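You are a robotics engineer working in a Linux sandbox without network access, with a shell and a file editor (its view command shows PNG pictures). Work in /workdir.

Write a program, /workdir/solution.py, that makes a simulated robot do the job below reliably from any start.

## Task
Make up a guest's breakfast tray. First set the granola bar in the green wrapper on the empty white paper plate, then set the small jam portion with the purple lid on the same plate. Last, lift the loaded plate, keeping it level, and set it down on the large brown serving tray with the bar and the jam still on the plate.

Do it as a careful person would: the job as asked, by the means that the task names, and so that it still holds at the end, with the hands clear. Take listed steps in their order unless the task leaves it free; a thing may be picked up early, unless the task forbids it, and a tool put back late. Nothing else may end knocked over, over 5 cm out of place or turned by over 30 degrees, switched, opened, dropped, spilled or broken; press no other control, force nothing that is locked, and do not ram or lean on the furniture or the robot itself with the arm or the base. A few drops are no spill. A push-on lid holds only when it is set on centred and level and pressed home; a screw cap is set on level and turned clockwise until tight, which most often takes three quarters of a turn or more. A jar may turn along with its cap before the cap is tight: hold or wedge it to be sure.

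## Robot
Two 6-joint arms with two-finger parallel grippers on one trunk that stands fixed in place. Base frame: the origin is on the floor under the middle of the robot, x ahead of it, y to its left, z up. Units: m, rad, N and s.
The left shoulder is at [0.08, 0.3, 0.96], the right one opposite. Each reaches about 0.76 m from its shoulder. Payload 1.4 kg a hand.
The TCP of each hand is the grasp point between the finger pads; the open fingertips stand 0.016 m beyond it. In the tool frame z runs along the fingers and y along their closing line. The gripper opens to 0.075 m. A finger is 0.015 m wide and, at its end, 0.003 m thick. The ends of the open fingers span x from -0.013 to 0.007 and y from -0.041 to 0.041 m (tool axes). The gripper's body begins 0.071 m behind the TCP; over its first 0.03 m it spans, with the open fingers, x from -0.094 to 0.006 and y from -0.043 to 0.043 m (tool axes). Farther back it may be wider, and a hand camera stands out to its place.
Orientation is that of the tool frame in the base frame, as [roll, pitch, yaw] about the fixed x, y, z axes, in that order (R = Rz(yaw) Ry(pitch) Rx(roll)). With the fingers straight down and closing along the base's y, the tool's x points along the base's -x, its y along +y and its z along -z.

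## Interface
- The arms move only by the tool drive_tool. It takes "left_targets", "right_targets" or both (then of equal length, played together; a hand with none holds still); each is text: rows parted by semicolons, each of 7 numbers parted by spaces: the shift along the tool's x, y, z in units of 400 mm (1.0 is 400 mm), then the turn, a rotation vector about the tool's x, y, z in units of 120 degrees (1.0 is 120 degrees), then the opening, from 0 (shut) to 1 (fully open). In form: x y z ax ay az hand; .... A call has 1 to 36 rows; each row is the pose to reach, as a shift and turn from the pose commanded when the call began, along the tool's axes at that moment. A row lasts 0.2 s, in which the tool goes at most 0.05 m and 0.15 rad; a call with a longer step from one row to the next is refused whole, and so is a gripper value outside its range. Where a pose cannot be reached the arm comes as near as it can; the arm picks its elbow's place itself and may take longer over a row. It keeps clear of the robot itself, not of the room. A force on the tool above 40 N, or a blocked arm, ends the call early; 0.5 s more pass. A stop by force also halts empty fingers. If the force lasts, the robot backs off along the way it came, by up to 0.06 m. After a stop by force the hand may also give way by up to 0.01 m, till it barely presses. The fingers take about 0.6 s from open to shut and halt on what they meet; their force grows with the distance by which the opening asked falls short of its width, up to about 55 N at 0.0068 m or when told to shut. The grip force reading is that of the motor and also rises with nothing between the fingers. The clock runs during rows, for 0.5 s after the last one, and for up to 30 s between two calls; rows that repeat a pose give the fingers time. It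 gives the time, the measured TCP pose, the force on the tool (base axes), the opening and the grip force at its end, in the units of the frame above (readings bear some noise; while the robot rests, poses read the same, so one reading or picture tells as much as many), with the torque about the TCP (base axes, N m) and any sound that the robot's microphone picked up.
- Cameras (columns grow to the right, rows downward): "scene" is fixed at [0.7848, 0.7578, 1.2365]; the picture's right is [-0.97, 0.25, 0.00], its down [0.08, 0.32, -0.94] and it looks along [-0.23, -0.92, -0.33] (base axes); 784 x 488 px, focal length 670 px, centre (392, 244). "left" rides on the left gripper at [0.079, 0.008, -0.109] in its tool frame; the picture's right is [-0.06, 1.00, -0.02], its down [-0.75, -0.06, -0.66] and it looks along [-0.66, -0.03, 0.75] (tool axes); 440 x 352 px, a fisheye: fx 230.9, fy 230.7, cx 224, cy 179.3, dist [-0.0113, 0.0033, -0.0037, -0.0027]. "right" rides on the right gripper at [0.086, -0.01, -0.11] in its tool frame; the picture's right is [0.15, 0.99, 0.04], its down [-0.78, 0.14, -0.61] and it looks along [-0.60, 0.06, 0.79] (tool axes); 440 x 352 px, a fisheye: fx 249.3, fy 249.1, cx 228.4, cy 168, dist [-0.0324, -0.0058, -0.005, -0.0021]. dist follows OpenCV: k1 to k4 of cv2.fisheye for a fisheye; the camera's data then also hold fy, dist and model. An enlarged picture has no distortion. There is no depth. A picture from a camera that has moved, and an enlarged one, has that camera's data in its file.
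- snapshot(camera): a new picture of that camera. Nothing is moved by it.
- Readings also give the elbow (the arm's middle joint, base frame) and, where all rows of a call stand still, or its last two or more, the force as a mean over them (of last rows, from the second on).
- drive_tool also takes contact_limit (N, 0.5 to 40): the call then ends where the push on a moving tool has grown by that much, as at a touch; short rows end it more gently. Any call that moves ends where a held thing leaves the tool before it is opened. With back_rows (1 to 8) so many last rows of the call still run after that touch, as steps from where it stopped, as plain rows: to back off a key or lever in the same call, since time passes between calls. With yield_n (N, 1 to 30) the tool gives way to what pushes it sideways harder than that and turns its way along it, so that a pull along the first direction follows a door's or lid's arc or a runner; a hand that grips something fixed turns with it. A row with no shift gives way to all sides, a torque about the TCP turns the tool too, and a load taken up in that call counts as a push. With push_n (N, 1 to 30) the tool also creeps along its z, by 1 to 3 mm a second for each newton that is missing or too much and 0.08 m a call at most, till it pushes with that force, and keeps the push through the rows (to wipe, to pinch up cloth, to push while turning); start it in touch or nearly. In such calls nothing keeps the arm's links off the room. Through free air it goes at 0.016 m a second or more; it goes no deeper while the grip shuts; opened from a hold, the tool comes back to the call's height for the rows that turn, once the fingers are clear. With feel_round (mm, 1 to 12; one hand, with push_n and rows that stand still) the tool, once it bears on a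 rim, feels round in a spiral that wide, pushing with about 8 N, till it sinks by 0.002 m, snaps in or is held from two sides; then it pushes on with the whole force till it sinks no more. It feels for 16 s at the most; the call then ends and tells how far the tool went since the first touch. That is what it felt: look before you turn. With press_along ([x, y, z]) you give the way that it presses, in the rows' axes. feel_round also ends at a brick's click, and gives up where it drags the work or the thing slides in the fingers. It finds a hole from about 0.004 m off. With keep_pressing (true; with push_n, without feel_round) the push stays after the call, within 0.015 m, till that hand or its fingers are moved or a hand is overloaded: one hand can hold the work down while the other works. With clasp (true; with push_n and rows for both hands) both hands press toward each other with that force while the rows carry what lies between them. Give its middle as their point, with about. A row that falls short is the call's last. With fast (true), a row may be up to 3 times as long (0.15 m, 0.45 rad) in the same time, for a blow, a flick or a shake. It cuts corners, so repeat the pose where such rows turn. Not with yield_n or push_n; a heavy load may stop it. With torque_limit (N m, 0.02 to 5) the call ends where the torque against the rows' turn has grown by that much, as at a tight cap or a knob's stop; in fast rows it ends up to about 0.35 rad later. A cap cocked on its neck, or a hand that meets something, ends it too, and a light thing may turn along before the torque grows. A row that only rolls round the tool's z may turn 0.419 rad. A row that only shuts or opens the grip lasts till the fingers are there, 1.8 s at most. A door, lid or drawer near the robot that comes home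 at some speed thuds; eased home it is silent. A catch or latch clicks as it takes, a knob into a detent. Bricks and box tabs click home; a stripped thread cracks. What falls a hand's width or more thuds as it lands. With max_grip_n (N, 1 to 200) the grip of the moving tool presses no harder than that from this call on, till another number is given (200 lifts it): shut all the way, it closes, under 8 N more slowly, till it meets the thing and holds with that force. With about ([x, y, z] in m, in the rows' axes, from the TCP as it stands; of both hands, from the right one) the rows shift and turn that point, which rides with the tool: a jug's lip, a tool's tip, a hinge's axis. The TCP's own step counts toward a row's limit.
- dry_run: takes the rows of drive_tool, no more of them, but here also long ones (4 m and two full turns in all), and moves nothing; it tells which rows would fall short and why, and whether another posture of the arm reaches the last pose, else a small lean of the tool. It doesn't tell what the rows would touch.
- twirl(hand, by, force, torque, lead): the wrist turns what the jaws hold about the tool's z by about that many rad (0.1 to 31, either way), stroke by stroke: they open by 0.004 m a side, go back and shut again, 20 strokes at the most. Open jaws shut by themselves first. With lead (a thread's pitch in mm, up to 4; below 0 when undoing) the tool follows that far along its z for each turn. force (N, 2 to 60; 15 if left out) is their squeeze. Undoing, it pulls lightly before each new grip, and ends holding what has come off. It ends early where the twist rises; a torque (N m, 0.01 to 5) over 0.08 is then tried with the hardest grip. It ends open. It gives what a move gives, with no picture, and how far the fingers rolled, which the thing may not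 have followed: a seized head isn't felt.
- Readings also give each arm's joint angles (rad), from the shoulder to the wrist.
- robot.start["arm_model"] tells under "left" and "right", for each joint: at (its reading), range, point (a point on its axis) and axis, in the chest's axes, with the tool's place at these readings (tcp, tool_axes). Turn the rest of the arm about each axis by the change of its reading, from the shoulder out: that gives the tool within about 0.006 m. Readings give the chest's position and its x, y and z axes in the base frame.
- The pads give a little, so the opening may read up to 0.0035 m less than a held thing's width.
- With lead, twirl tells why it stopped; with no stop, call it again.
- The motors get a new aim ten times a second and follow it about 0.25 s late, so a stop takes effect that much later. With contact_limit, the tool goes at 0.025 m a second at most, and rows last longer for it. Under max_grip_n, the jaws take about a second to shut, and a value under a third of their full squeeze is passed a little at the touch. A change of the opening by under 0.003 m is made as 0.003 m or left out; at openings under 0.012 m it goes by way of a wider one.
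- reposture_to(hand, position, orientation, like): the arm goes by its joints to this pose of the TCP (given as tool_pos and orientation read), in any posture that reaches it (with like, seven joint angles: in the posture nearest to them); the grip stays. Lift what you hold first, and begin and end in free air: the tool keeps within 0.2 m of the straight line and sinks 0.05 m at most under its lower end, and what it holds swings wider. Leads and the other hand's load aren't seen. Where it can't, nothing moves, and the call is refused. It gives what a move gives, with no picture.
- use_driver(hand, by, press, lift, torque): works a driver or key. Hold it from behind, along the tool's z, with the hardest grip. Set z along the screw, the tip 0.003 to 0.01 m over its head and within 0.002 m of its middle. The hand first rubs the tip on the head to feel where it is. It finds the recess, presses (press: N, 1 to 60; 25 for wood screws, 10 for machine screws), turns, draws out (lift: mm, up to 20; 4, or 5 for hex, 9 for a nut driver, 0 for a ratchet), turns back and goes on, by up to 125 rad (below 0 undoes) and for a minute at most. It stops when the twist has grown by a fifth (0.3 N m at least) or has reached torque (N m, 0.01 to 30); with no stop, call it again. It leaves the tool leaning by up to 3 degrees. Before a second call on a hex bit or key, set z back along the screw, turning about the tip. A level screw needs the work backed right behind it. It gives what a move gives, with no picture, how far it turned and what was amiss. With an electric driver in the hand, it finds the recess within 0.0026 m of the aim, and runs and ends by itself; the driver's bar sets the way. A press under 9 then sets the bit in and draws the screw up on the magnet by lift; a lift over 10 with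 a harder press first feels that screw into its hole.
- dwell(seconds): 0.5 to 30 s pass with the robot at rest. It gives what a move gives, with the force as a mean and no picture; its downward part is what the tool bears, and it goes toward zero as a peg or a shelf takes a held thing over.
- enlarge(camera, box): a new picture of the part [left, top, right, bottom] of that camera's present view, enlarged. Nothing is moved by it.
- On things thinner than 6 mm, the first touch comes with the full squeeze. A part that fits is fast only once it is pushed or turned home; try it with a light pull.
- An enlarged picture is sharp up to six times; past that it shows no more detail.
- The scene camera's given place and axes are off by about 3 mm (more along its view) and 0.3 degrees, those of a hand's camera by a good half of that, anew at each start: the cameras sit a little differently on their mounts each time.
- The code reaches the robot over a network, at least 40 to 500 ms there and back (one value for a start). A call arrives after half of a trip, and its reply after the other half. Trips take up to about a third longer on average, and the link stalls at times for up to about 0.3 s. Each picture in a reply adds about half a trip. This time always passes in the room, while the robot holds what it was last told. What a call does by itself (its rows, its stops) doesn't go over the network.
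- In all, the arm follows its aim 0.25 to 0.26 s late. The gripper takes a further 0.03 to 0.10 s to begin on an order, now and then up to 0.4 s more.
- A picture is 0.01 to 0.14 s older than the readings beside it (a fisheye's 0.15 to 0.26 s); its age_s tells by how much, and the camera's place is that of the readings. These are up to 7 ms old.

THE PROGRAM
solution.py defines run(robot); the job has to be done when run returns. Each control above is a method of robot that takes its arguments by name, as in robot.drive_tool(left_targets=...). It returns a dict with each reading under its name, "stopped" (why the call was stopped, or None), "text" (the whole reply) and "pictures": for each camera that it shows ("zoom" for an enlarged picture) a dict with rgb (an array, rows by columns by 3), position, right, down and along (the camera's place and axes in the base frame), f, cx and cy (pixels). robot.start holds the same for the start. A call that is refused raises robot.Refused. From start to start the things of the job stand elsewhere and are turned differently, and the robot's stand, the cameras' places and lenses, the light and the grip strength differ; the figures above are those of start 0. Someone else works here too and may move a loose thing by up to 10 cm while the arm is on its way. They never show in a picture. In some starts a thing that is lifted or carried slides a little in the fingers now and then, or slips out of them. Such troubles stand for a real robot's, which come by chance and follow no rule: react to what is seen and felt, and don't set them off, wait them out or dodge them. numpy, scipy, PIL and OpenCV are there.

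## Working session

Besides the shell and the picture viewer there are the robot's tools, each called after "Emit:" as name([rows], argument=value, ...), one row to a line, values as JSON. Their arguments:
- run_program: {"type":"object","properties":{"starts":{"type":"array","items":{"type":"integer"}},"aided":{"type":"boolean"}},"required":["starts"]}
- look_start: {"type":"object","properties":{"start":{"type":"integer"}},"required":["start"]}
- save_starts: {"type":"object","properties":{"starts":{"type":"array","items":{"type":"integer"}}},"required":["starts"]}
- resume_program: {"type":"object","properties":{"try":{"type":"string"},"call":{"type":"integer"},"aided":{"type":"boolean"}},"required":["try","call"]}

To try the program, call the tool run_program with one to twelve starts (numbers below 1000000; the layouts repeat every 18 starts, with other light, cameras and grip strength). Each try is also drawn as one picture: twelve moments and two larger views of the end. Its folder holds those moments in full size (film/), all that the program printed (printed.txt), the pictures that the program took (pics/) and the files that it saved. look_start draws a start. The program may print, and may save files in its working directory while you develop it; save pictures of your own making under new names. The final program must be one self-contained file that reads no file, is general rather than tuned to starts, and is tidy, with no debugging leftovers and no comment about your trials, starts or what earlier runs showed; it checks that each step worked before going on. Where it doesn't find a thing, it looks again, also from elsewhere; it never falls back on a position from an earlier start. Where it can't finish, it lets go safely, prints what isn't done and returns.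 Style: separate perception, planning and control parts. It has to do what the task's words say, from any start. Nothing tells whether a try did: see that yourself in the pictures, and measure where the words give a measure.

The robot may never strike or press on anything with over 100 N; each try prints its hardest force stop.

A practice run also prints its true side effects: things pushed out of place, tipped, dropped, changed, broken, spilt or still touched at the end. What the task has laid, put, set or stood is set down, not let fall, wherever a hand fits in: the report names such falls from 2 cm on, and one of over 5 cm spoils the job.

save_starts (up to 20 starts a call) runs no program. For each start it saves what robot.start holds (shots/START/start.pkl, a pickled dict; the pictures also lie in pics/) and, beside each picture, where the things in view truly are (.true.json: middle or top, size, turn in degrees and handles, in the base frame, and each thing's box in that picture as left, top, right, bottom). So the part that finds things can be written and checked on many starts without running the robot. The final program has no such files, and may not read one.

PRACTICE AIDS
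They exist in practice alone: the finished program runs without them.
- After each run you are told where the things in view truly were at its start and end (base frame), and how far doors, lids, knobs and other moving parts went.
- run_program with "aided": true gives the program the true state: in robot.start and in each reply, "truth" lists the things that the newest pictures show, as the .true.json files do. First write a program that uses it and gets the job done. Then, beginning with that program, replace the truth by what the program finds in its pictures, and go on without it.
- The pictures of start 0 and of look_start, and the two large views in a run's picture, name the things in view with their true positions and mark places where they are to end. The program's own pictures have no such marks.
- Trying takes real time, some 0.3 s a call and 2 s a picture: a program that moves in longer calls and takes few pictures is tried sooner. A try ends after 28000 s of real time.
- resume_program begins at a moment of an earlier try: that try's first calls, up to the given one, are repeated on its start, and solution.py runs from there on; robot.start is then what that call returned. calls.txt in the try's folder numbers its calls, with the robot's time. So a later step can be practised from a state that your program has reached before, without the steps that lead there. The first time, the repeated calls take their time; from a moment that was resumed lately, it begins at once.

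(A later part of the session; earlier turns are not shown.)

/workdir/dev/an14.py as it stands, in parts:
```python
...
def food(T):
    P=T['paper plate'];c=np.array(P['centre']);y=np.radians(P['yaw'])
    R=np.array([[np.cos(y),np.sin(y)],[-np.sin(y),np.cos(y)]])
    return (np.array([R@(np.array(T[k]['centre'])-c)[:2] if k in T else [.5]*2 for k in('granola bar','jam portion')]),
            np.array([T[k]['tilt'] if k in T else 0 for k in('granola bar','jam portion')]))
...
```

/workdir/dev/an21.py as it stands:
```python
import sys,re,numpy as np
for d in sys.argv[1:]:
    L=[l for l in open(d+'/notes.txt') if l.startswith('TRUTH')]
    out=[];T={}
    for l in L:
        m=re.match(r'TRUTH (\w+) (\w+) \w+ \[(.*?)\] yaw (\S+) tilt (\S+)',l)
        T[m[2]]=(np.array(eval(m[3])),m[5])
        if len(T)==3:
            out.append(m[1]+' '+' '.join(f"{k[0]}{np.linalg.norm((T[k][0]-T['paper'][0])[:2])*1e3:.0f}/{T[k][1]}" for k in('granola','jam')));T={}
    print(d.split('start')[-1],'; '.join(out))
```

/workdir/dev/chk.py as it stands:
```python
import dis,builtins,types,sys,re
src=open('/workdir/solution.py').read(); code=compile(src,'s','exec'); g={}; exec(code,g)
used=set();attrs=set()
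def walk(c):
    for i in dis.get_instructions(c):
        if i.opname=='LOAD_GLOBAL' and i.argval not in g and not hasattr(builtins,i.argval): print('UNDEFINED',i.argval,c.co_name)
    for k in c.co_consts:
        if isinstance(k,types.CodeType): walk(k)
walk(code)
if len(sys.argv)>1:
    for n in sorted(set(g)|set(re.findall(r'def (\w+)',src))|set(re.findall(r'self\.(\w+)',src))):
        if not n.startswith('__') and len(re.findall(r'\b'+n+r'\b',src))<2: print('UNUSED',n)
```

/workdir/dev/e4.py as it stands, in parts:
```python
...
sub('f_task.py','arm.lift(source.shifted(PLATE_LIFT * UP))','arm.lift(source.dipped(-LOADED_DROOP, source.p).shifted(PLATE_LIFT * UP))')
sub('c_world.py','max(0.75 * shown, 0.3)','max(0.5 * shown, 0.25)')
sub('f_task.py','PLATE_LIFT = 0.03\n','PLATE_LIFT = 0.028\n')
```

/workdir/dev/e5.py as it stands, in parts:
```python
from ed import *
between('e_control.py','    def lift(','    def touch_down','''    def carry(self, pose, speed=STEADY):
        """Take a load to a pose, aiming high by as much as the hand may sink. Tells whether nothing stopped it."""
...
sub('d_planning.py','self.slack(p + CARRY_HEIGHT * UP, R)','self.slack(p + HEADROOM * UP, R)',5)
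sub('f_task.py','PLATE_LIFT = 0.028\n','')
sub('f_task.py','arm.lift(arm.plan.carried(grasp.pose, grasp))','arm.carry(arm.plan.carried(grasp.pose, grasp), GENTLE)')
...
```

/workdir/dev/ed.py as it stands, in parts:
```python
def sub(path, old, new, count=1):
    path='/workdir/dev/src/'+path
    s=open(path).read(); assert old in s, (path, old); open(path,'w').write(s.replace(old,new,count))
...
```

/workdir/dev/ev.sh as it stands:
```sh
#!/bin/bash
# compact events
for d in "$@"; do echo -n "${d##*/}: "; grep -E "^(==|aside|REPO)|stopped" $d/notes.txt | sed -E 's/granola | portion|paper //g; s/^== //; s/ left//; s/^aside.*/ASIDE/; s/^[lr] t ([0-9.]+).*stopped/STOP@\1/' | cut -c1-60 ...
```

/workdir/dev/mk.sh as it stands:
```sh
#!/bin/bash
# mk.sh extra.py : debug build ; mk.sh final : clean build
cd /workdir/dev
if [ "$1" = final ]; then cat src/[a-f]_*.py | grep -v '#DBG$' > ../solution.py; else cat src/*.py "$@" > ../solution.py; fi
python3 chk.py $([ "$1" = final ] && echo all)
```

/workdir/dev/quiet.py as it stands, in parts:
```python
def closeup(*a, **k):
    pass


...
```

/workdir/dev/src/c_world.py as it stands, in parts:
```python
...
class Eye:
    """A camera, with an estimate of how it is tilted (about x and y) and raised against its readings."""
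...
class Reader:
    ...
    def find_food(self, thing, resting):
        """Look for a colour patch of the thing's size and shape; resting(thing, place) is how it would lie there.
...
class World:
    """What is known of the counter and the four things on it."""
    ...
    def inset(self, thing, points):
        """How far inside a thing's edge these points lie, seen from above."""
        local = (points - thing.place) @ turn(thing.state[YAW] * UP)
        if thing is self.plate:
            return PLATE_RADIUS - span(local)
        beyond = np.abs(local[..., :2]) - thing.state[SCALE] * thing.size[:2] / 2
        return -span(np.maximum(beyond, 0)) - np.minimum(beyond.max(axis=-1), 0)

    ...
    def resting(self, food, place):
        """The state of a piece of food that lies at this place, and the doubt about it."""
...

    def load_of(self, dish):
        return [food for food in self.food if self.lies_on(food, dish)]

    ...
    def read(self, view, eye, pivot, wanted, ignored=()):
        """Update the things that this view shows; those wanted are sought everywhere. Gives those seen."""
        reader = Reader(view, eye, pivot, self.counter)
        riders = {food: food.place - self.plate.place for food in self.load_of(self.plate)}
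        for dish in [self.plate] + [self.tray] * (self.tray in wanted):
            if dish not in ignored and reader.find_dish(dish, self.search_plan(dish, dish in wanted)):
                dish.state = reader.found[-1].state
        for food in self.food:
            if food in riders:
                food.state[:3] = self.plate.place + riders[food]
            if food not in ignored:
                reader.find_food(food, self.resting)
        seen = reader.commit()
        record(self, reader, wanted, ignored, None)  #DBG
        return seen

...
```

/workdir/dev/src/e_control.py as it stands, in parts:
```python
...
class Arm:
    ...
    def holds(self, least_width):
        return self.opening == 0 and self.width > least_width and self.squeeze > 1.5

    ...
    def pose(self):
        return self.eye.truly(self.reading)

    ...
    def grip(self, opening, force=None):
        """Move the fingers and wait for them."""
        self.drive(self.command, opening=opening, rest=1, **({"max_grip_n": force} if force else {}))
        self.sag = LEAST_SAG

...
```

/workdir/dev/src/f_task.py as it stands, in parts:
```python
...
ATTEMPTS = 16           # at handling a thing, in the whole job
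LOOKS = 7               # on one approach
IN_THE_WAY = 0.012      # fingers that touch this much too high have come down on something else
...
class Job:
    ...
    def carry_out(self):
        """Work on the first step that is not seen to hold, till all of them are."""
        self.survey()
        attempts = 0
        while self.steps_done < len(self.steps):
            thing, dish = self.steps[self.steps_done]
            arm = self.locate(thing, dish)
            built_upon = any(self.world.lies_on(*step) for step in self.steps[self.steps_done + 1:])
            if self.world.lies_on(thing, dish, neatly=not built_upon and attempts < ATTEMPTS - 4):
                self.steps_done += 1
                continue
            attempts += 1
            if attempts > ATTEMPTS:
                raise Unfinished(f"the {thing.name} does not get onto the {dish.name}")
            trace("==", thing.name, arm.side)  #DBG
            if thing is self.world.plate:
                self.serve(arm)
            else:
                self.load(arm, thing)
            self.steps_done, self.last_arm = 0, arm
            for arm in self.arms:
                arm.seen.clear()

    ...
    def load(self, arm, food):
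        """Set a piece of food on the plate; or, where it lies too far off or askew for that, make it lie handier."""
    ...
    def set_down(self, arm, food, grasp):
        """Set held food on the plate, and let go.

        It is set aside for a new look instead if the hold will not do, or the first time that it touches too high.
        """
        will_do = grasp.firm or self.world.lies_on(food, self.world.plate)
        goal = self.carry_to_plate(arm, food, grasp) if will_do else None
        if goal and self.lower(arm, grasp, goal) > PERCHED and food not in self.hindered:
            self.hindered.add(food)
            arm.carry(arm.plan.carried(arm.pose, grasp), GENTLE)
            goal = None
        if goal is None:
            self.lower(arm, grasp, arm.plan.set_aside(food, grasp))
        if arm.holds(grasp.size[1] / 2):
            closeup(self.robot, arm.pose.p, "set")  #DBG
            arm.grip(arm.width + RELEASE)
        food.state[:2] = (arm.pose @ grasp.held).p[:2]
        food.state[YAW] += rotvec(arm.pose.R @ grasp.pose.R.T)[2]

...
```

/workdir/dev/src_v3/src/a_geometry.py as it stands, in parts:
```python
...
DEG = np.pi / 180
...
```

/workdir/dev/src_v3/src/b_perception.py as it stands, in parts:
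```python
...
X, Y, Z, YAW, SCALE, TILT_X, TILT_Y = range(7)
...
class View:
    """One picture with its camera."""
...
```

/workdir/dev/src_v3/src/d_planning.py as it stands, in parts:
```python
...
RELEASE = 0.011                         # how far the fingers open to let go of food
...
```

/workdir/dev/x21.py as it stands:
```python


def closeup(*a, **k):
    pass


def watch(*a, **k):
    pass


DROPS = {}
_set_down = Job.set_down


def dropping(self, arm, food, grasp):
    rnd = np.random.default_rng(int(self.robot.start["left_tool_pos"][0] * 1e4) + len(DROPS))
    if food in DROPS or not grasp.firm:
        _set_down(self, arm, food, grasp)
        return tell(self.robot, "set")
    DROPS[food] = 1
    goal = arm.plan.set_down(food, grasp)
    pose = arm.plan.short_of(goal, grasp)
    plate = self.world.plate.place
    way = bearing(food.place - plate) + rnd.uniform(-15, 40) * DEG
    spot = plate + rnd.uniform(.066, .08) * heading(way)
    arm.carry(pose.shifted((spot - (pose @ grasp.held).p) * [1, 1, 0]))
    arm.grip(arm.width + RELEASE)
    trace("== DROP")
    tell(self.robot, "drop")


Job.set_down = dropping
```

```bash
cd /workdir/dev; python3 - <<'EOF'
from ed import *
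sub('c_world.py', '''            if food not in ignored:
                reader.find_food(food, self.resting)
''', '''            if food not in ignored and not reader.find_food(food, self.resting):
                reader.find_food(food, self.propped)
''')
sub('c_world.py', '''    def load_of(self, dish):''', '''    def propped(self, food, place):
        """The same, allowing for food that leans on a rim or on the other food, if one of them is there."""
        state, doubt = self.resting(food, place)
        props = [t for t in (self.plate, self.tray, *self.food) if t is not food and t.state is not None]
        if any(-0.01 - food.size[0] / 2 < self.inset(prop, place) < 0.06 for prop in props):
            state[Z] += 0.003
            doubt[[Z, TILT_X, TILT_Y]] = 0.004, 15 * DEG, 15 * DEG
        return state, doubt

    def load_of(self, dish):''')
sub('e_control.py', 'self.squeeze > 1.5', 'self.squeeze > 0.7')
sub('f_task.py', '''        if arm.holds(grasp.size[1] / 2):
            closeup(self.robot, arm.pose.p, "set")  #DBG
            arm.grip(arm.width + RELEASE)
''', '''        closeup(self.robot, arm.pose.p, "set")  #DBG
        arm.grip(arm.width + RELEASE)
''')
EOF
cat src/*.py quiet.py > dbg_new.py; cat src_v3/*.py quiet.py > dbg_old.py
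cat > t30.py <<'EOF'
import sys,pickle,glob,numpy as np,copy
import dbg_new as N, dbg_old as O
from multiprocessing import Pool
def one(f):
    L=pickle.load(open(f,'rb'))
    if L['held'] is not None or L['before']['eye'][0]=='scene' or len(L['ignored'])>1: return
    res=[]
    for S in (O,N):
        S.DEBUG['save']=False;S.DEBUG['ims'].clear()
        B=copy.deepcopy(L['before'])
        w=S.World(.96);w.counter=B['counter'];T={t.name:t for t in(w.plate,w.tray,*w.food)}
        for n,(s,d) in B['things'].items(): T[n].state,T[n].scale_doubt=s,d
        e=S.Eye(B['eye'][0],[1,1,1]);e.error,e.doubt=B['eye'][1:]
        v=S.View(L['pic']);v.hidden=L['hidden']
        seen=w.read(v,e,L['pivot'],[T[n] for n in L['wanted']],[T[n] for n in L['ignored']])
        res.append({t.name:(t.state*[1e3,1e3,1e3,57.3,100,57.3,57.3]).round().astype(int) for t in seen})
    new=set(res[1])-set(res[0])
    if new: return f[8:-4]+' '+' '.join(f"{n[0]}{res[1][n].tolist()}" for n in new)
if __name__=='__main__':
    fs=[f for d in sys.argv[1:] for f in sorted(glob.glob(d+'/look*.pkl'))]
    out=[r for r in Pool(6).map(one,fs) if r]
    print(len(fs),len(out));print('\n'.join(out))
EOF
nproc; time python3 t30.py ../runs/103_start22 ../runs/103_start25 ../runs/103_start31 ../runs/102_start15 > t30.out; head -1 t30.out; for s in 103_start22 103_start25 103_start31 102_start15; do grep $s t30.out | head -4; grep "TRUTH drop jam" ../runs/$s/notes.txt | tail -1; done; grep -h -o " w [0-9.e-]* [0-9.]*$" ../runs/10[23]_*/notes.txt | awk '$2>0.05{print $3}' | sort -n | uniq -c | head -12 | tr '\n' ';'
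```

```text
2
204 100
103_start22/look11 j[576, 119, 892, 16, 102, 15, 8]
103_start22/look13 j[575, 115, 894, 22, 102, 18, 7]
103_start22/look14 j[576, 117, 894, 23, 102, 18, 7]
103_start22/look15 j[574, 117, 892, 17, 101, 15, 8]
TRUTH drop jam portion [0.57, 0.109, 0.888] yaw -69 tilt 20 [0.875, 0.9]
103_start25/look11 j[600, 90, 867, 131, 94, 17, 10]
103_start25/look12 j[611, 88, 867, 129, 95, 16, 10]
103_start25/look15 j[597, 79, 870, 123, 93, 14, 9]
103_start25/look16 j[598, 81, 870, 122, 92, 12, 10]
TRUTH drop jam portion [0.597, 0.082, 0.878] yaw -149 tilt 17 [0.865, 0.891]
103_start31/look09 j[559, 158, 893, 172, 94, 14, 5]
103_start31/look10 j[559, 157, 893, 171, 94, 14, 6]
103_start31/look11 j[555, 168, 893, 169, 93, 14, 6]
103_start31/look15 j[558, 157, 893, 171, 93, 13, 6]
TRUTH drop jam portion [0.556, 0.17, 0.893] yaw -96 tilt 18 [0.879, 0.907]
102_start15/look09 j[616, 141, 868, 141, 94, -19, -4]
102_start15/look10 j[616, 137, 869, 138, 94, -19, -5]
102_start15/look11 j[616, 132, 869, 136, 94, -22, -5]
102_start15/look12 j[617, 142, 869, 140, 94, -18, -5]
TRUTH drop jam portion [0.603, 0.142, 0.887] yaw 43 tilt 25 [0.87, 0.904]
    384 0;    386 0.1;     58 0.2;      9 0.3;      8 0.4;      2 0.5;      8 0.6;      4 0.7;      1 0.9;      3 1;      1 1.2;
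real	3m36.579s
user	6m29.006s
sys	0m29.967s
```

```bash
cd /workdir/dev; ./mk.sh x21.py && python3 -c "import sys; sys.path.insert(0,'..'); import solution" && echo ok
```

```text
ok
```

Emit:
run_program(starts=[22,25,27,31,15,5,38,39], aided=true)

```text
start 22: the program ran to its end; ended at 241 s after 163 calls; force stops 0; side effects: none; picture: runs/104_start22/film.png
truly, at the start (base frame, m): granola bar middle [0.668, 0.303, 0.878], turned -13.0 degrees; paper plate middle [0.589, 0.036, 0.878], turned -13.0 degrees; jam portion middle [0.661, 0.185, 0.877], turned -47.0 degrees; serving tray middle [0.734, -0.331, 0.879], turned 79.0 degrees; upper cutlery drawer middle [0.713, -0.497, 0.66], slid to 0.0 (shut 0.0, open 0.42); crockery cupboard door middle [0.558, 0.23, 0.486], turned to 0.0 degrees (shut 0.0, open 100.0); plastic cup middle [0.834, 0.386, 0.913], turned 88.0 degrees
truly, at the end (base frame, m): granola bar middle [0.715, -0.317, 0.891], turned -32.0 degrees; paper plate middle [0.734, -0.324, 0.886], turned -28.0 degrees; jam portion middle [0.75, -0.281, 0.89], turned -140.0 degrees; serving tray middle [0.734, -0.331, 0.879], turned 79.0 degrees; plastic cup middle [0.834, 0.386, 0.913], turned 88.0 degrees
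truly, parts that move: upper cutlery drawer slides from 0 (shut) to 420 (open) mm: 0 at the start, 0 to 0 on the way, 0 at the end; crockery cupboard door turns from 0 (shut) to 100 (open) degrees: 0 at the start, 0 to 0 on the way, 0 at the end
Done: the plate stands on the tray with the granola bar and the jam on it.

start 25: the program ran to its end; ended at 194 s after 156 calls; force stops 0; side effects: none; picture: runs/104_start25/film.png
truly, at the start (base frame, m): granola bar middle [0.59, 0.297, 0.867], turned 114.0 degrees; paper plate middle [0.625, 0.01, 0.868], turned 100.0 degrees; jam portion middle [0.633, 0.18, 0.866], turned -114.0 degrees; serving tray middle [0.729, -0.358, 0.868], turned 90.0 degrees
truly, at the end (base frame, m): granola bar middle [0.706, -0.354, 0.881], turned 93.0 degrees; paper plate middle [0.732, -0.359, 0.876], turned 43.0 degrees; jam portion middle [0.768, -0.336, 0.88], turned 148.0 degrees; serving tray middle [0.729, -0.358, 0.868], turned 90.0 degrees; plastic cup middle [0.819, 0.411, 0.904], turned 28.0 degrees
truly, parts that move: crockery cupboard door turns from 0 (shut) to 100 (open) degrees: 14.7 at the start, 14.7 to 14.7 on the way, 14.7 at the end; upper cutlery drawer slides from 0 (shut) to 420 (open) mm: 0 at the start, 0 to 0 on the way, 0 at the end
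Done: the plate stands on the tray with the granola bar and the jam on it.

start 27: the program ran to its end; ended at 197 s after 153 calls; force stops 0; side effects: none; picture: runs/104_start27/film.png
truly, at the start (base frame, m): granola bar middle [0.678, 0.293, 0.866], turned -61.0 degrees; paper plate middle [0.548, 0.037, 0.866], turned 9.0 degrees; jam portion middle [0.554, 0.334, 0.865], turned 75.0 degrees; serving tray middle [0.616, -0.345, 0.867], turned -66.0 degrees; upper cutlery drawer middle [0.644, -0.497, 0.648], slid to 0.0 (shut 0.0, open 0.42)
truly, at the end (base frame, m): granola bar middle [0.592, -0.337, 0.879], turned -79.0 degrees; paper plate middle [0.612, -0.342, 0.874], turned -37.0 degrees; jam portion middle [0.656, -0.339, 0.878], turned -26.0 degrees; serving tray middle [0.616, -0.345, 0.867], turned -66.0 degrees; plastic cup middle [0.775, 0.467, 0.902], turned 31.0 degrees
truly, parts that move: upper cutlery drawer slides from 0 (shut) to 420 (open) mm: 0 at the start, 0 to 0 on the way, 0 at the end; crockery cupboard door turns from 0 (shut) to 100 (open) degrees: 0 at the start, 0 to 0 on the way, 0 at the end
Done: the plate stands on the tray with the granola bar and the jam on it.

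start 31: the program ran to its end; ended at 277 s after 178 calls; force stops 0; side effects: top jam tipped; bar tipped; picture: runs/104_start31/film.png
truly, at the start (base frame, m): granola bar middle [0.68, 0.302, 0.882], turned 128.0 degrees; paper plate middle [0.584, 0.091, 0.882], turned 10.0 degrees; jam portion middle [0.558, 0.26, 0.881], turned -14.0 degrees; serving tray middle [0.701, -0.235, 0.883], turned 94.0 degrees; crockery cupboard door middle [0.445, 0.267, 0.49], turned to 16.9 degrees (shut 0.0, open 100.0); upper cutlery drawer middle [0.75, -0.424, 0.664], slid to 0.0 (shut 0.0, open 0.42)
truly, at the end (base frame, m): granola bar middle [0.677, -0.262, 0.898], turned -1.0 degrees; paper plate middle [0.699, -0.234, 0.89], turned -39.0 degrees; jam portion middle [0.668, -0.21, 0.894], turned 22.0 degrees; serving tray middle [0.701, -0.235, 0.883], turned 94.0 degrees; plastic cup middle [0.83, 0.461, 0.918], turned 56.0 degrees
truly, parts that move: crockery cupboard door turns from 0 (shut) to 100 (open) degrees: 16.9 at the start, 16.9 to 16.9 on the way, 16.9 at the end; upper cutlery drawer slides from 0 (shut) to 420 (open) mm: 0 at the start, 0 to 0 on the way, 0 at the end
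Stopped: cannot find the jam portion.
Not done, or not seen to be: the jam portion on the plate.
Not done, or not seen to be: the plate on the tray.

start 15: the program ran to its end; ended at 215 s after 146 calls; force stops 0; side effects: none; picture: runs/104_start15/film.png
truly, at the start (base frame, m): granola bar middle [0.624, 0.203, 0.878], turned -142.0 degrees; paper plate middle [0.621, 0.02, 0.878], turned 12.0 degrees; jam portion middle [0.724, 0.186, 0.876], turned 83.0 degrees; serving tray middle [0.729, -0.314, 0.879], turned -81.0 degrees; upper cutlery drawer middle [0.666, -0.495, 0.66], slid to 0.0498 (shut 0.0, open 0.42); plastic fork tray middle [0.755, -0.357, 0.636], turned -93.0 degrees
truly, at the end (base frame, m): granola bar middle [0.699, -0.317, 0.891], turned 104.0 degrees; paper plate middle [0.724, -0.323, 0.886], turned -23.0 degrees; jam portion middle [0.753, -0.298, 0.89], turned -98.0 degrees; serving tray middle [0.729, -0.314, 0.879], turned -81.0 degrees
truly, parts that move: upper cutlery drawer slides from 0 (shut) to 420 (open) mm: 49.8 at the start, 49.8 to 49.8 on the way, 49.8 at the end; crockery cupboard door turns from 0 (shut) to 100 (open) degrees: 0 at the start, 0 to 0 on the way, 0 at the end
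Done: the plate stands on the tray with the granola bar and the jam on it.

start 5: the program ran to its end; ended at 225 s after 159 calls; force stops 0; side effects: none; picture: runs/104_start5/film.png
truly, at the start (base frame, m): granola bar middle [0.661, 0.325, 0.866], turned 39.0 degrees; paper plate middle [0.596, -0.014, 0.866], turned -13.0 degrees; jam portion middle [0.75, 0.144, 0.865], turned 117.0 degrees; serving tray middle [0.635, -0.419, 0.867], turned 12.0 degrees
truly, at the end (base frame, m): granola bar middle [0.634, -0.412, 0.879], turned -39.0 degrees; paper plate middle [0.624, -0.424, 0.874], turned -39.0 degrees; jam portion middle [0.643, -0.374, 0.879], turned 51.0 degrees; serving tray middle [0.635, -0.419, 0.867], turned 12.0 degrees; plastic cup middle [0.882, 0.336, 0.902], turned 52.0 degrees
truly, parts that move: crockery cupboard door turns from 0 (shut) to 100 (open) degrees: 16.6 at the start, 16.6 to 16.6 on the way, 16.6 at the end; upper cutlery drawer slides from 0 (shut) to 420 (open) mm: 0 at the start, 0 to 0 on the way, 0 at the end
Done: the plate stands on the tray with the granola bar and the jam on it.

start 38: the program ran to its end; ended at 178 s after 87 calls; force stops 0; side effects: top jam tipped; top jam on the floor; top jam was dropped, not set down; picture: runs/104_start38/film.png
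truly, at the start (base frame, m): granola bar middle [0.642, 0.194, 0.868], turned 125.0 degrees; paper plate middle [0.635, -0.051, 0.869], turned 11.0 degrees; jam portion middle [0.672, 0.099, 0.867], turned -32.0 degrees; serving tray middle [0.739, -0.441, 0.869], turned -92.0 degrees
truly, at the end (base frame, m): granola bar middle [0.61, 0.005, 0.88], turned 160.0 degrees; paper plate middle [0.635, -0.051, 0.869], turned 11.0 degrees; serving tray middle [0.739, -0.441, 0.869], turned -92.0 degrees
truly, parts that move: crockery cupboard door turns from 0 (shut) to 100 (open) degrees: 0 at the start, 0 to 0 on the way, 0 at the end
Stopped: cannot find the jam portion.
Not done, or not seen to be: the jam portion on the plate.
Not done, or not seen to be: the plate on the tray.

start 39: the program ran to its end; ended at 139 s after 91 calls; force stops 0; side effects: none; picture: runs/104_start39/film.png
truly, at the start (base frame, m): granola bar middle [0.631, 0.41, 0.877], turned 173.0 degrees; paper plate middle [0.595, 0.055, 0.878], turned 12.0 degrees; jam portion middle [0.621, 0.313, 0.877], turned -135.0 degrees; serving tray middle [0.638, -0.36, 0.878], turned 94.0 degrees; upper cutlery drawer middle [0.72, -0.456, 0.659], slid to 0.0 (shut 0.0, open 0.42)
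truly, at the end (base frame, m): granola bar middle [0.667, -0.352, 0.891], turned 74.0 degrees; paper plate middle [0.651, -0.355, 0.886], turned -42.0 degrees; jam portion middle [0.678, -0.307, 0.906], turned -123.0 degrees; serving tray middle [0.638, -0.36, 0.878], turned 94.0 degrees
truly, parts that move: upper cutlery drawer slides from 0 (shut) to 420 (open) mm: 0 at the start, 0 to 0 on the way, 0 at the end; crockery cupboard door turns from 0 (shut) to 100 (open) degrees: 16.4 at the start, 16.4 to 16.4 on the way, 16.4 at the end
Done: the plate stands on the tray with the granola bar and the jam on it.
```

```bash
cd /workdir/dev; cp final_v3.py ../solution.py; R=$(ls -d ../runs/1* | tail -1 | cut -d_ -f1); ./ev.sh ${R}_* | cut -c1-220; python3 an21.py ${R}_*
```

```text
104_start15: bar;put bar;DROP;bar;put bar;jam;put jam;DROP;jam;put jam;plate right;put plate;
104_start22: bar;put bar;DROP;bar;put bar;jam;put jam;DROP;jam;put jam;plate right;put plate;
104_start25: bar;put bar;DROP;bar;put bar;jam;put jam;DROP;jam;put jam;plate right;put plate;
104_start27: bar;put bar;DROP;bar;put bar;jam;put jam;DROP;jam;put jam;plate right;put plate;
104_start31: bar;put bar;DROP;jam;STOP@56.4 in row 6 (left hand): the held thing the tool; the;jam;put jam;DROP;jam;put jam;plate right;put plate;
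104_start38: bar;put bar;DROP;jam;STOP@75.2 in row 7 (left hand): the held thing the tool; the;jam;put jam;DROP;
104_start39: bar;put bar;DROP;jam;put jam;DROP;plate right;put plate;
104_start5: bar;put bar;DROP;bar;put bar;jam;ASIDE;jam;put jam;DROP;jam;plate right;put plate;
15 drop g77/9 j195/0; set g33/3 j184/0; drop g33/3 j79/16; set g29/0 j37/0
22 drop g82/9 j166/0; set g27/0 j163/0; drop g27/0 j79/21; set g26/0 j38/0
25 drop g74/8 j170/0; set g26/0 j177/0; drop g26/0 j78/14; set g26/0 j57/1
27 drop g81/9 j297/0; set g23/0 j297/0; drop g23/0 j82/15; set g22/0 j47/0
31 drop g31/0 j169/0; drop g31/0 j82/16; set g31/0 j36/0
38 drop g73/8 j154/0; drop g61/7 j711/49
39 drop g41/6 j259/0; drop g18/0 j60/0
5 drop g87/0 j221/0; set g28/0 j221/0; drop g28/0 j77/20
```

```bash
cd /workdir/runs; sed -n '/^miss/,$p' 104_start31/notes.txt | grep "^r t\|^==\|^held\|^touched\|^miss" | sed -E 's/ F \[[^]]*\] elb [^w]*w/ w/; s/ lag \[[^]]*\]//' | cut -c1-130 | head -42; echo; tac 104_start38/notes.txt | sed '/^== put jam/q' | tac | grep "^l t" | head -3 | cut -c1-250;  tac 102_start2/notes.txt | sed '/^== put jam/q' | tac | grep "^l t" | head -3 | cut -c1-250
```

```text
miss [ 0.8268  0.5787 -1.0781]
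r t 171 true [0.4969 0.0682 0.9049] w 0.0192 0
r t 172.7 true [0.4973 0.0683 0.9047] w 0.012 0.1
r t 173.9 true [0.4973 0.0684 0.9047] w 0.0076 0.1
r t 175.4 true [0.4973 0.0683 0.9046] w 0.0034 1.7
r t 176.9 true [0.4974 0.0682 0.9046] w 0.0026 9.2
r t 177.9 true [0.4974 0.0682 0.9046] w 0.0026 9.4
r t 178.9 true [0.4974 0.0682 0.9046] w 0.0026 9
r t 179.9 true [0.4974 0.0682 0.9046] w 0.0026 9.2
r t 180.9 true [0.4974 0.0682 0.9046] w 0.0024 15.3
== put plate
r t 186.7 true [0.4903 0.0666 0.9244] w 0.0024 15.8
r t 187.7 true [0.4908 0.0676 0.9345] w 0.0024 15
r t 188.9 true [0.5063 0.0369 0.9366] w 0.0024 15.5
r t 190.8 true [0.524  0.0036 0.9466] w 0.0023 17.2
r t 192.1 true [ 0.5407 -0.0293  0.9486] w 0.0023 17.4
r t 193.3 true [ 0.5582 -0.0618  0.9491] w 0.0023 16.4
r t 194.5 true [ 0.5763 -0.0958  0.9494] w 0.0023 16.7
r t 195.7 true [ 0.5937 -0.1289  0.9487] w 0.0023 17.2
r t 196.8 true [ 0.6113 -0.1625  0.9477] w 0.0023 16.7
held shown 0.4667 traced 0.375
held [ 0.0105 -0.0319  0.1005] [-0.1    -0.8869 -0.451 ]
r t 203.6 true [ 0.6136 -0.1665  0.9094] w 0.0023 17.5
r t 204.6 true [ 0.6161 -0.1672  0.9073] w 0.0023 16.7
r t 205.4 true [ 0.6169 -0.168   0.9069] w 0.0023 16.5
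r t 206.2 true [ 0.6177 -0.1677  0.9068] w 0.0023 17
r t 207 true [ 0.6185 -0.1679  0.9062] w 0.0023 16.5
touched [ 0.0376  2.0898 -0.5185]
r t 207.8 true [ 0.6185 -0.1682  0.9065] w 0.0023 17
r t 208.6 true [ 0.6184 -0.1683  0.9069] w 0.0023 16.5
r t 209.4 true [ 0.618  -0.1684  0.907 ] w 0.0023 16.8
r t 210.6 true [ 0.619  -0.1681  0.9094] w 0.0204 0.1
r t 212.8 true [ 0.6185 -0.1696  0.914 ] w 0.0204 0
r t 214.6 true [ 0.5906 -0.1527  0.9199] w 0.0204 0.1
r t 216 true [ 0.5905 -0.1533  0.989 ] w 0.0204 0.1
r t 219.2 true [ 0.4777 -0.2469  1.0573] w 0.0263 0
r t 223.7 true [ 0.4431 -0.1316  1.057 ] w 0.0263 0.1
r t 227.8 true [ 0.4626 -0.4114  1.0613] w 0.0263 0
r t 232.8 true [0.3398 0.0103 1.0638] w 0.0263 0.1
r t 238.8 true [ 0.3847 -0.5662  1.0631] w 0.0263 0.1
r t 242.8 true [ 0.4771 -0.2978  1.06  ] w 0.0263 0

l t 105.4 true [0.5766 0.0662 0.9241] lag [ 0.7  1.8 -5.6] F [ 9.5 -3.   0.3] elb 0.515 0.52 w 0.0446 6.6
l t 106.9 true [0.576  0.0662 0.9229] lag [ 0.1  1.8 -6.8] F [ 5.9 -1.6  0.5] elb 0.518 0.52 w 0.0554 0.1 heard: thud
l t 109 true [0.5606 0.0726 0.9593] lag [  1.6   0.8 -10.4] F [ 3.4 -0.6 -0.2] elb 0.527 0.52 w 0.0554 0
l t 122 true [0.575  0.033  0.9263] lag [-0.3  3.1 -6.6] F [-3.1  1.6 -1.8] elb 0.545 0.53 w 0.0333 7.6
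l t 123.2 true [0.5762 0.0326 0.9367] lag [0.9 2.7 3.8] F [-5.8  3.  -1.4] elb 0.496 0.53 w 0.0444 0.1 heard: thud
l t 124.4 true [0.5646 0.0377 0.951 ] lag [  0.2   2.7 -10.4] F [12.4 -4.6  2.4] elb 0.534 0.52 w 0.0444 0.2
```

```bash
cd /workdir/dev; grep -h "^MODES" x1[0-9].py x[2-9].py | cut -c1-260; grep -n "200" x1[0-9].py | cut -c1-200; for r in 079 080 084 085 086 087; do ls ../runs/${r}_*/log.pkl >/dev/null 2>&1 && { echo "== $r"; python3 an14.py -q ../runs/${r}_* 2>/dev/null | grep -v "shut hops\|down hops" | cut -c1-210; }; done
```

```text
MODES = [("7N", 7, .033), ("5N", 5, .033), ("open", None, .033), ("55N", 200, .033), ("7Nlow", 7, .014)]
MODES = [("b20", .020, .005), ("b33", .033, .008)]
MODES = [("b20", .020, 0, .005, .033, 7), ("b30", .030, .003, .006, .033, 7), ("b30high", .030, .003, .006, .07, 7), ("b30open", .030, .003, .006, .033, None)]
MODES = [("gap7", .020, 0, .005, .033, 7), ("gapfree", .020, 0, .005, .033, 200), ("shut12", .020, 0, .005, .033, 12)]
MODES = [("b20f4", .020, 0, .005, .033, 4), ("b27f4", .027, .002, .006, .033, 4), ("b27f2.5", .027, .002, .006, .033, 2.5)]
x11.py:4:MODES = [("7N", 7, .033), ("5N", 5, .033), ("open", None, .033), ("55N", 200, .033), ("7Nlow", 7, .014)]
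x11.py:35:            arm.drive(arm.command.shifted(-0.6 * too_high * UP), GENTLE, opening, max_grip_n=PLATE_GRIP if limit else 200)
x14.py:46:            arm.drive(arm.command.shifted(-0.6 * too_high * UP), GENTLE, opening, max_grip_n=limit or 200)
x18.py:5:MODES = [("gap7", .020, 0, .005, .033, 7), ("gapfree", .020, 0, .005, .033, 200), ("shut12", .020, 0, .005, .033, 12)]
== 079
b20 cycles 60 events 16 d [ 97. 103. 109.] shut tilt [1.   3.05 4.  ] end tilt [ 3.  9. 13. 16.] n>=9: 16
    carry hops [25, 29, 33, 52, 66, 130] flips ['BJX', 'X', 'J', 'J']
b30 cycles 56 events 19 d [ 90.  95. 111.] shut tilt [1. 3. 4.] end tilt [2.  4.  4.5 6. ] n>=9: 0
    carry hops [11, 15, 19, 27, 36, 40, 54, 57] flips ['BJ', 'J', 'J', 'J', 'J', 'J', 'BJ', 'J']
b30high cycles 61 events 20 d [ 89.  95. 101.] shut tilt [ 1.  4. 20.] end tilt [ 2.  4.  6. 27.] n>=9: 4
    carry hops [9, 13, 16, 29, 32, 34, 37, 37, 37, 88, 103, 247, 258, 277] flips ['J', 'X', 'X', 'BX', 'BJX', 'BX', 'BX', 'BJ']
b30open cycles 57 events 19 d [ 88.  95. 107.] shut tilt [2. 4. 4.] end tilt [ 2.  4.  5. 12.] n>=9: 3
    carry hops [9, 11, 14, 15, 17, 18, 26, 210, 948] flips ['BJX', 'BX', 'J', 'J', 'BJ', 'X']
== 080
```

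```bash
cd /workdir/dev; python3 - <<'EOF'
from ed import *
sub('f_task.py', 'neatly=not built_upon and attempts < ATTEMPTS - 4', 'neatly=attempts < NEAT_ATTEMPTS and not built_upon')
sub('f_task.py', '''LOOKS = 7 ''', '''NEAT_ATTEMPTS = 12      # after so many, food may stay wherever it lies on the plate
LOOKS = 7 ''')
sub('c_world.py', '''"""The same, allowing for food that leans on a rim or on the other food, if one of them is there."""''',
    '''"""Like `resting`, but where a rim or the other food is close by, the food may lean on it."""''')
EOF
./mk.sh final && python3 -c "import sys; sys.path.insert(0,'..'); import solution" && awk 'length>120' ../solution.py; cp ../solution.py final_v4.py; diff final_v3.py final_v4.py | grep '^>' | cut -c1-130
```

```text
UNUSED run
>     def lies_on(self, thing, dish, neatly=False):
>         """Whether a thing is known to lie on a dish. Food may lie out by the rim, unless `neatly` is asked."""
>         middle, edge = self.inset(dish, thing.place), self.inset(dish, placed(thing.shape, thing.state)).min()
>         if neatly or thing is self.plate:
>             return middle > PLATE_RADIUS - PLATE_WELL + 0.01 and edge > -0.003
>         return middle > 0.014
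>     def propped(self, food, place):
>         """Like `resting`, but where a rim or the other food is close by, the food may lean on it."""
>         state, doubt = self.resting(food, place)
>         props = [t for t in (self.plate, self.tray, *self.food) if t is not food and t.state is not None]
>         if any(-0.01 - food.size[0] / 2 < self.inset(prop, place) < 0.06 for prop in props):
>             state[Z] += 0.003
>             doubt[[Z, TILT_X, TILT_Y]] = 0.004, 15 * DEG, 15 * DEG
>         return state, doubt
> 
>             if food not in ignored and not reader.find_food(food, self.resting):
>                 reader.find_food(food, self.propped)
>         return self.opening == 0 and self.width > least_width and self.squeeze > 0.7
>     def touch_down(self, pose, press=-0.002, solid=True):
>         A surface that is not `solid` may give way unfelt, so on it the hand goes no deeper than expected.
>         while self.command.p[2] > goal.p[2] - 0.035 and (solid or self.reading.p[2] > goal.p[2] + 0.002):
> NEAT_ATTEMPTS = 12      # after so many, food may stay wherever it lies on the plate
>             if self.world.lies_on(thing, dish, neatly=attempts < NEAT_ATTEMPTS and not built_upon):
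>         elif self.pick_up(arm, food, grasp):
>     def pick_up(self, arm, food, grasp):
>         higher = arm.touch_down(grasp.pose, solid=not self.world.lies_on(food, self.world.plate))
>         arm.grip(arm.width + RELEASE)
```

```bash
cd /workdir && cmp dev/final_v4.py solution.py && echo same && wc -l solution.py
```

```text
same
1523 solution.py
```

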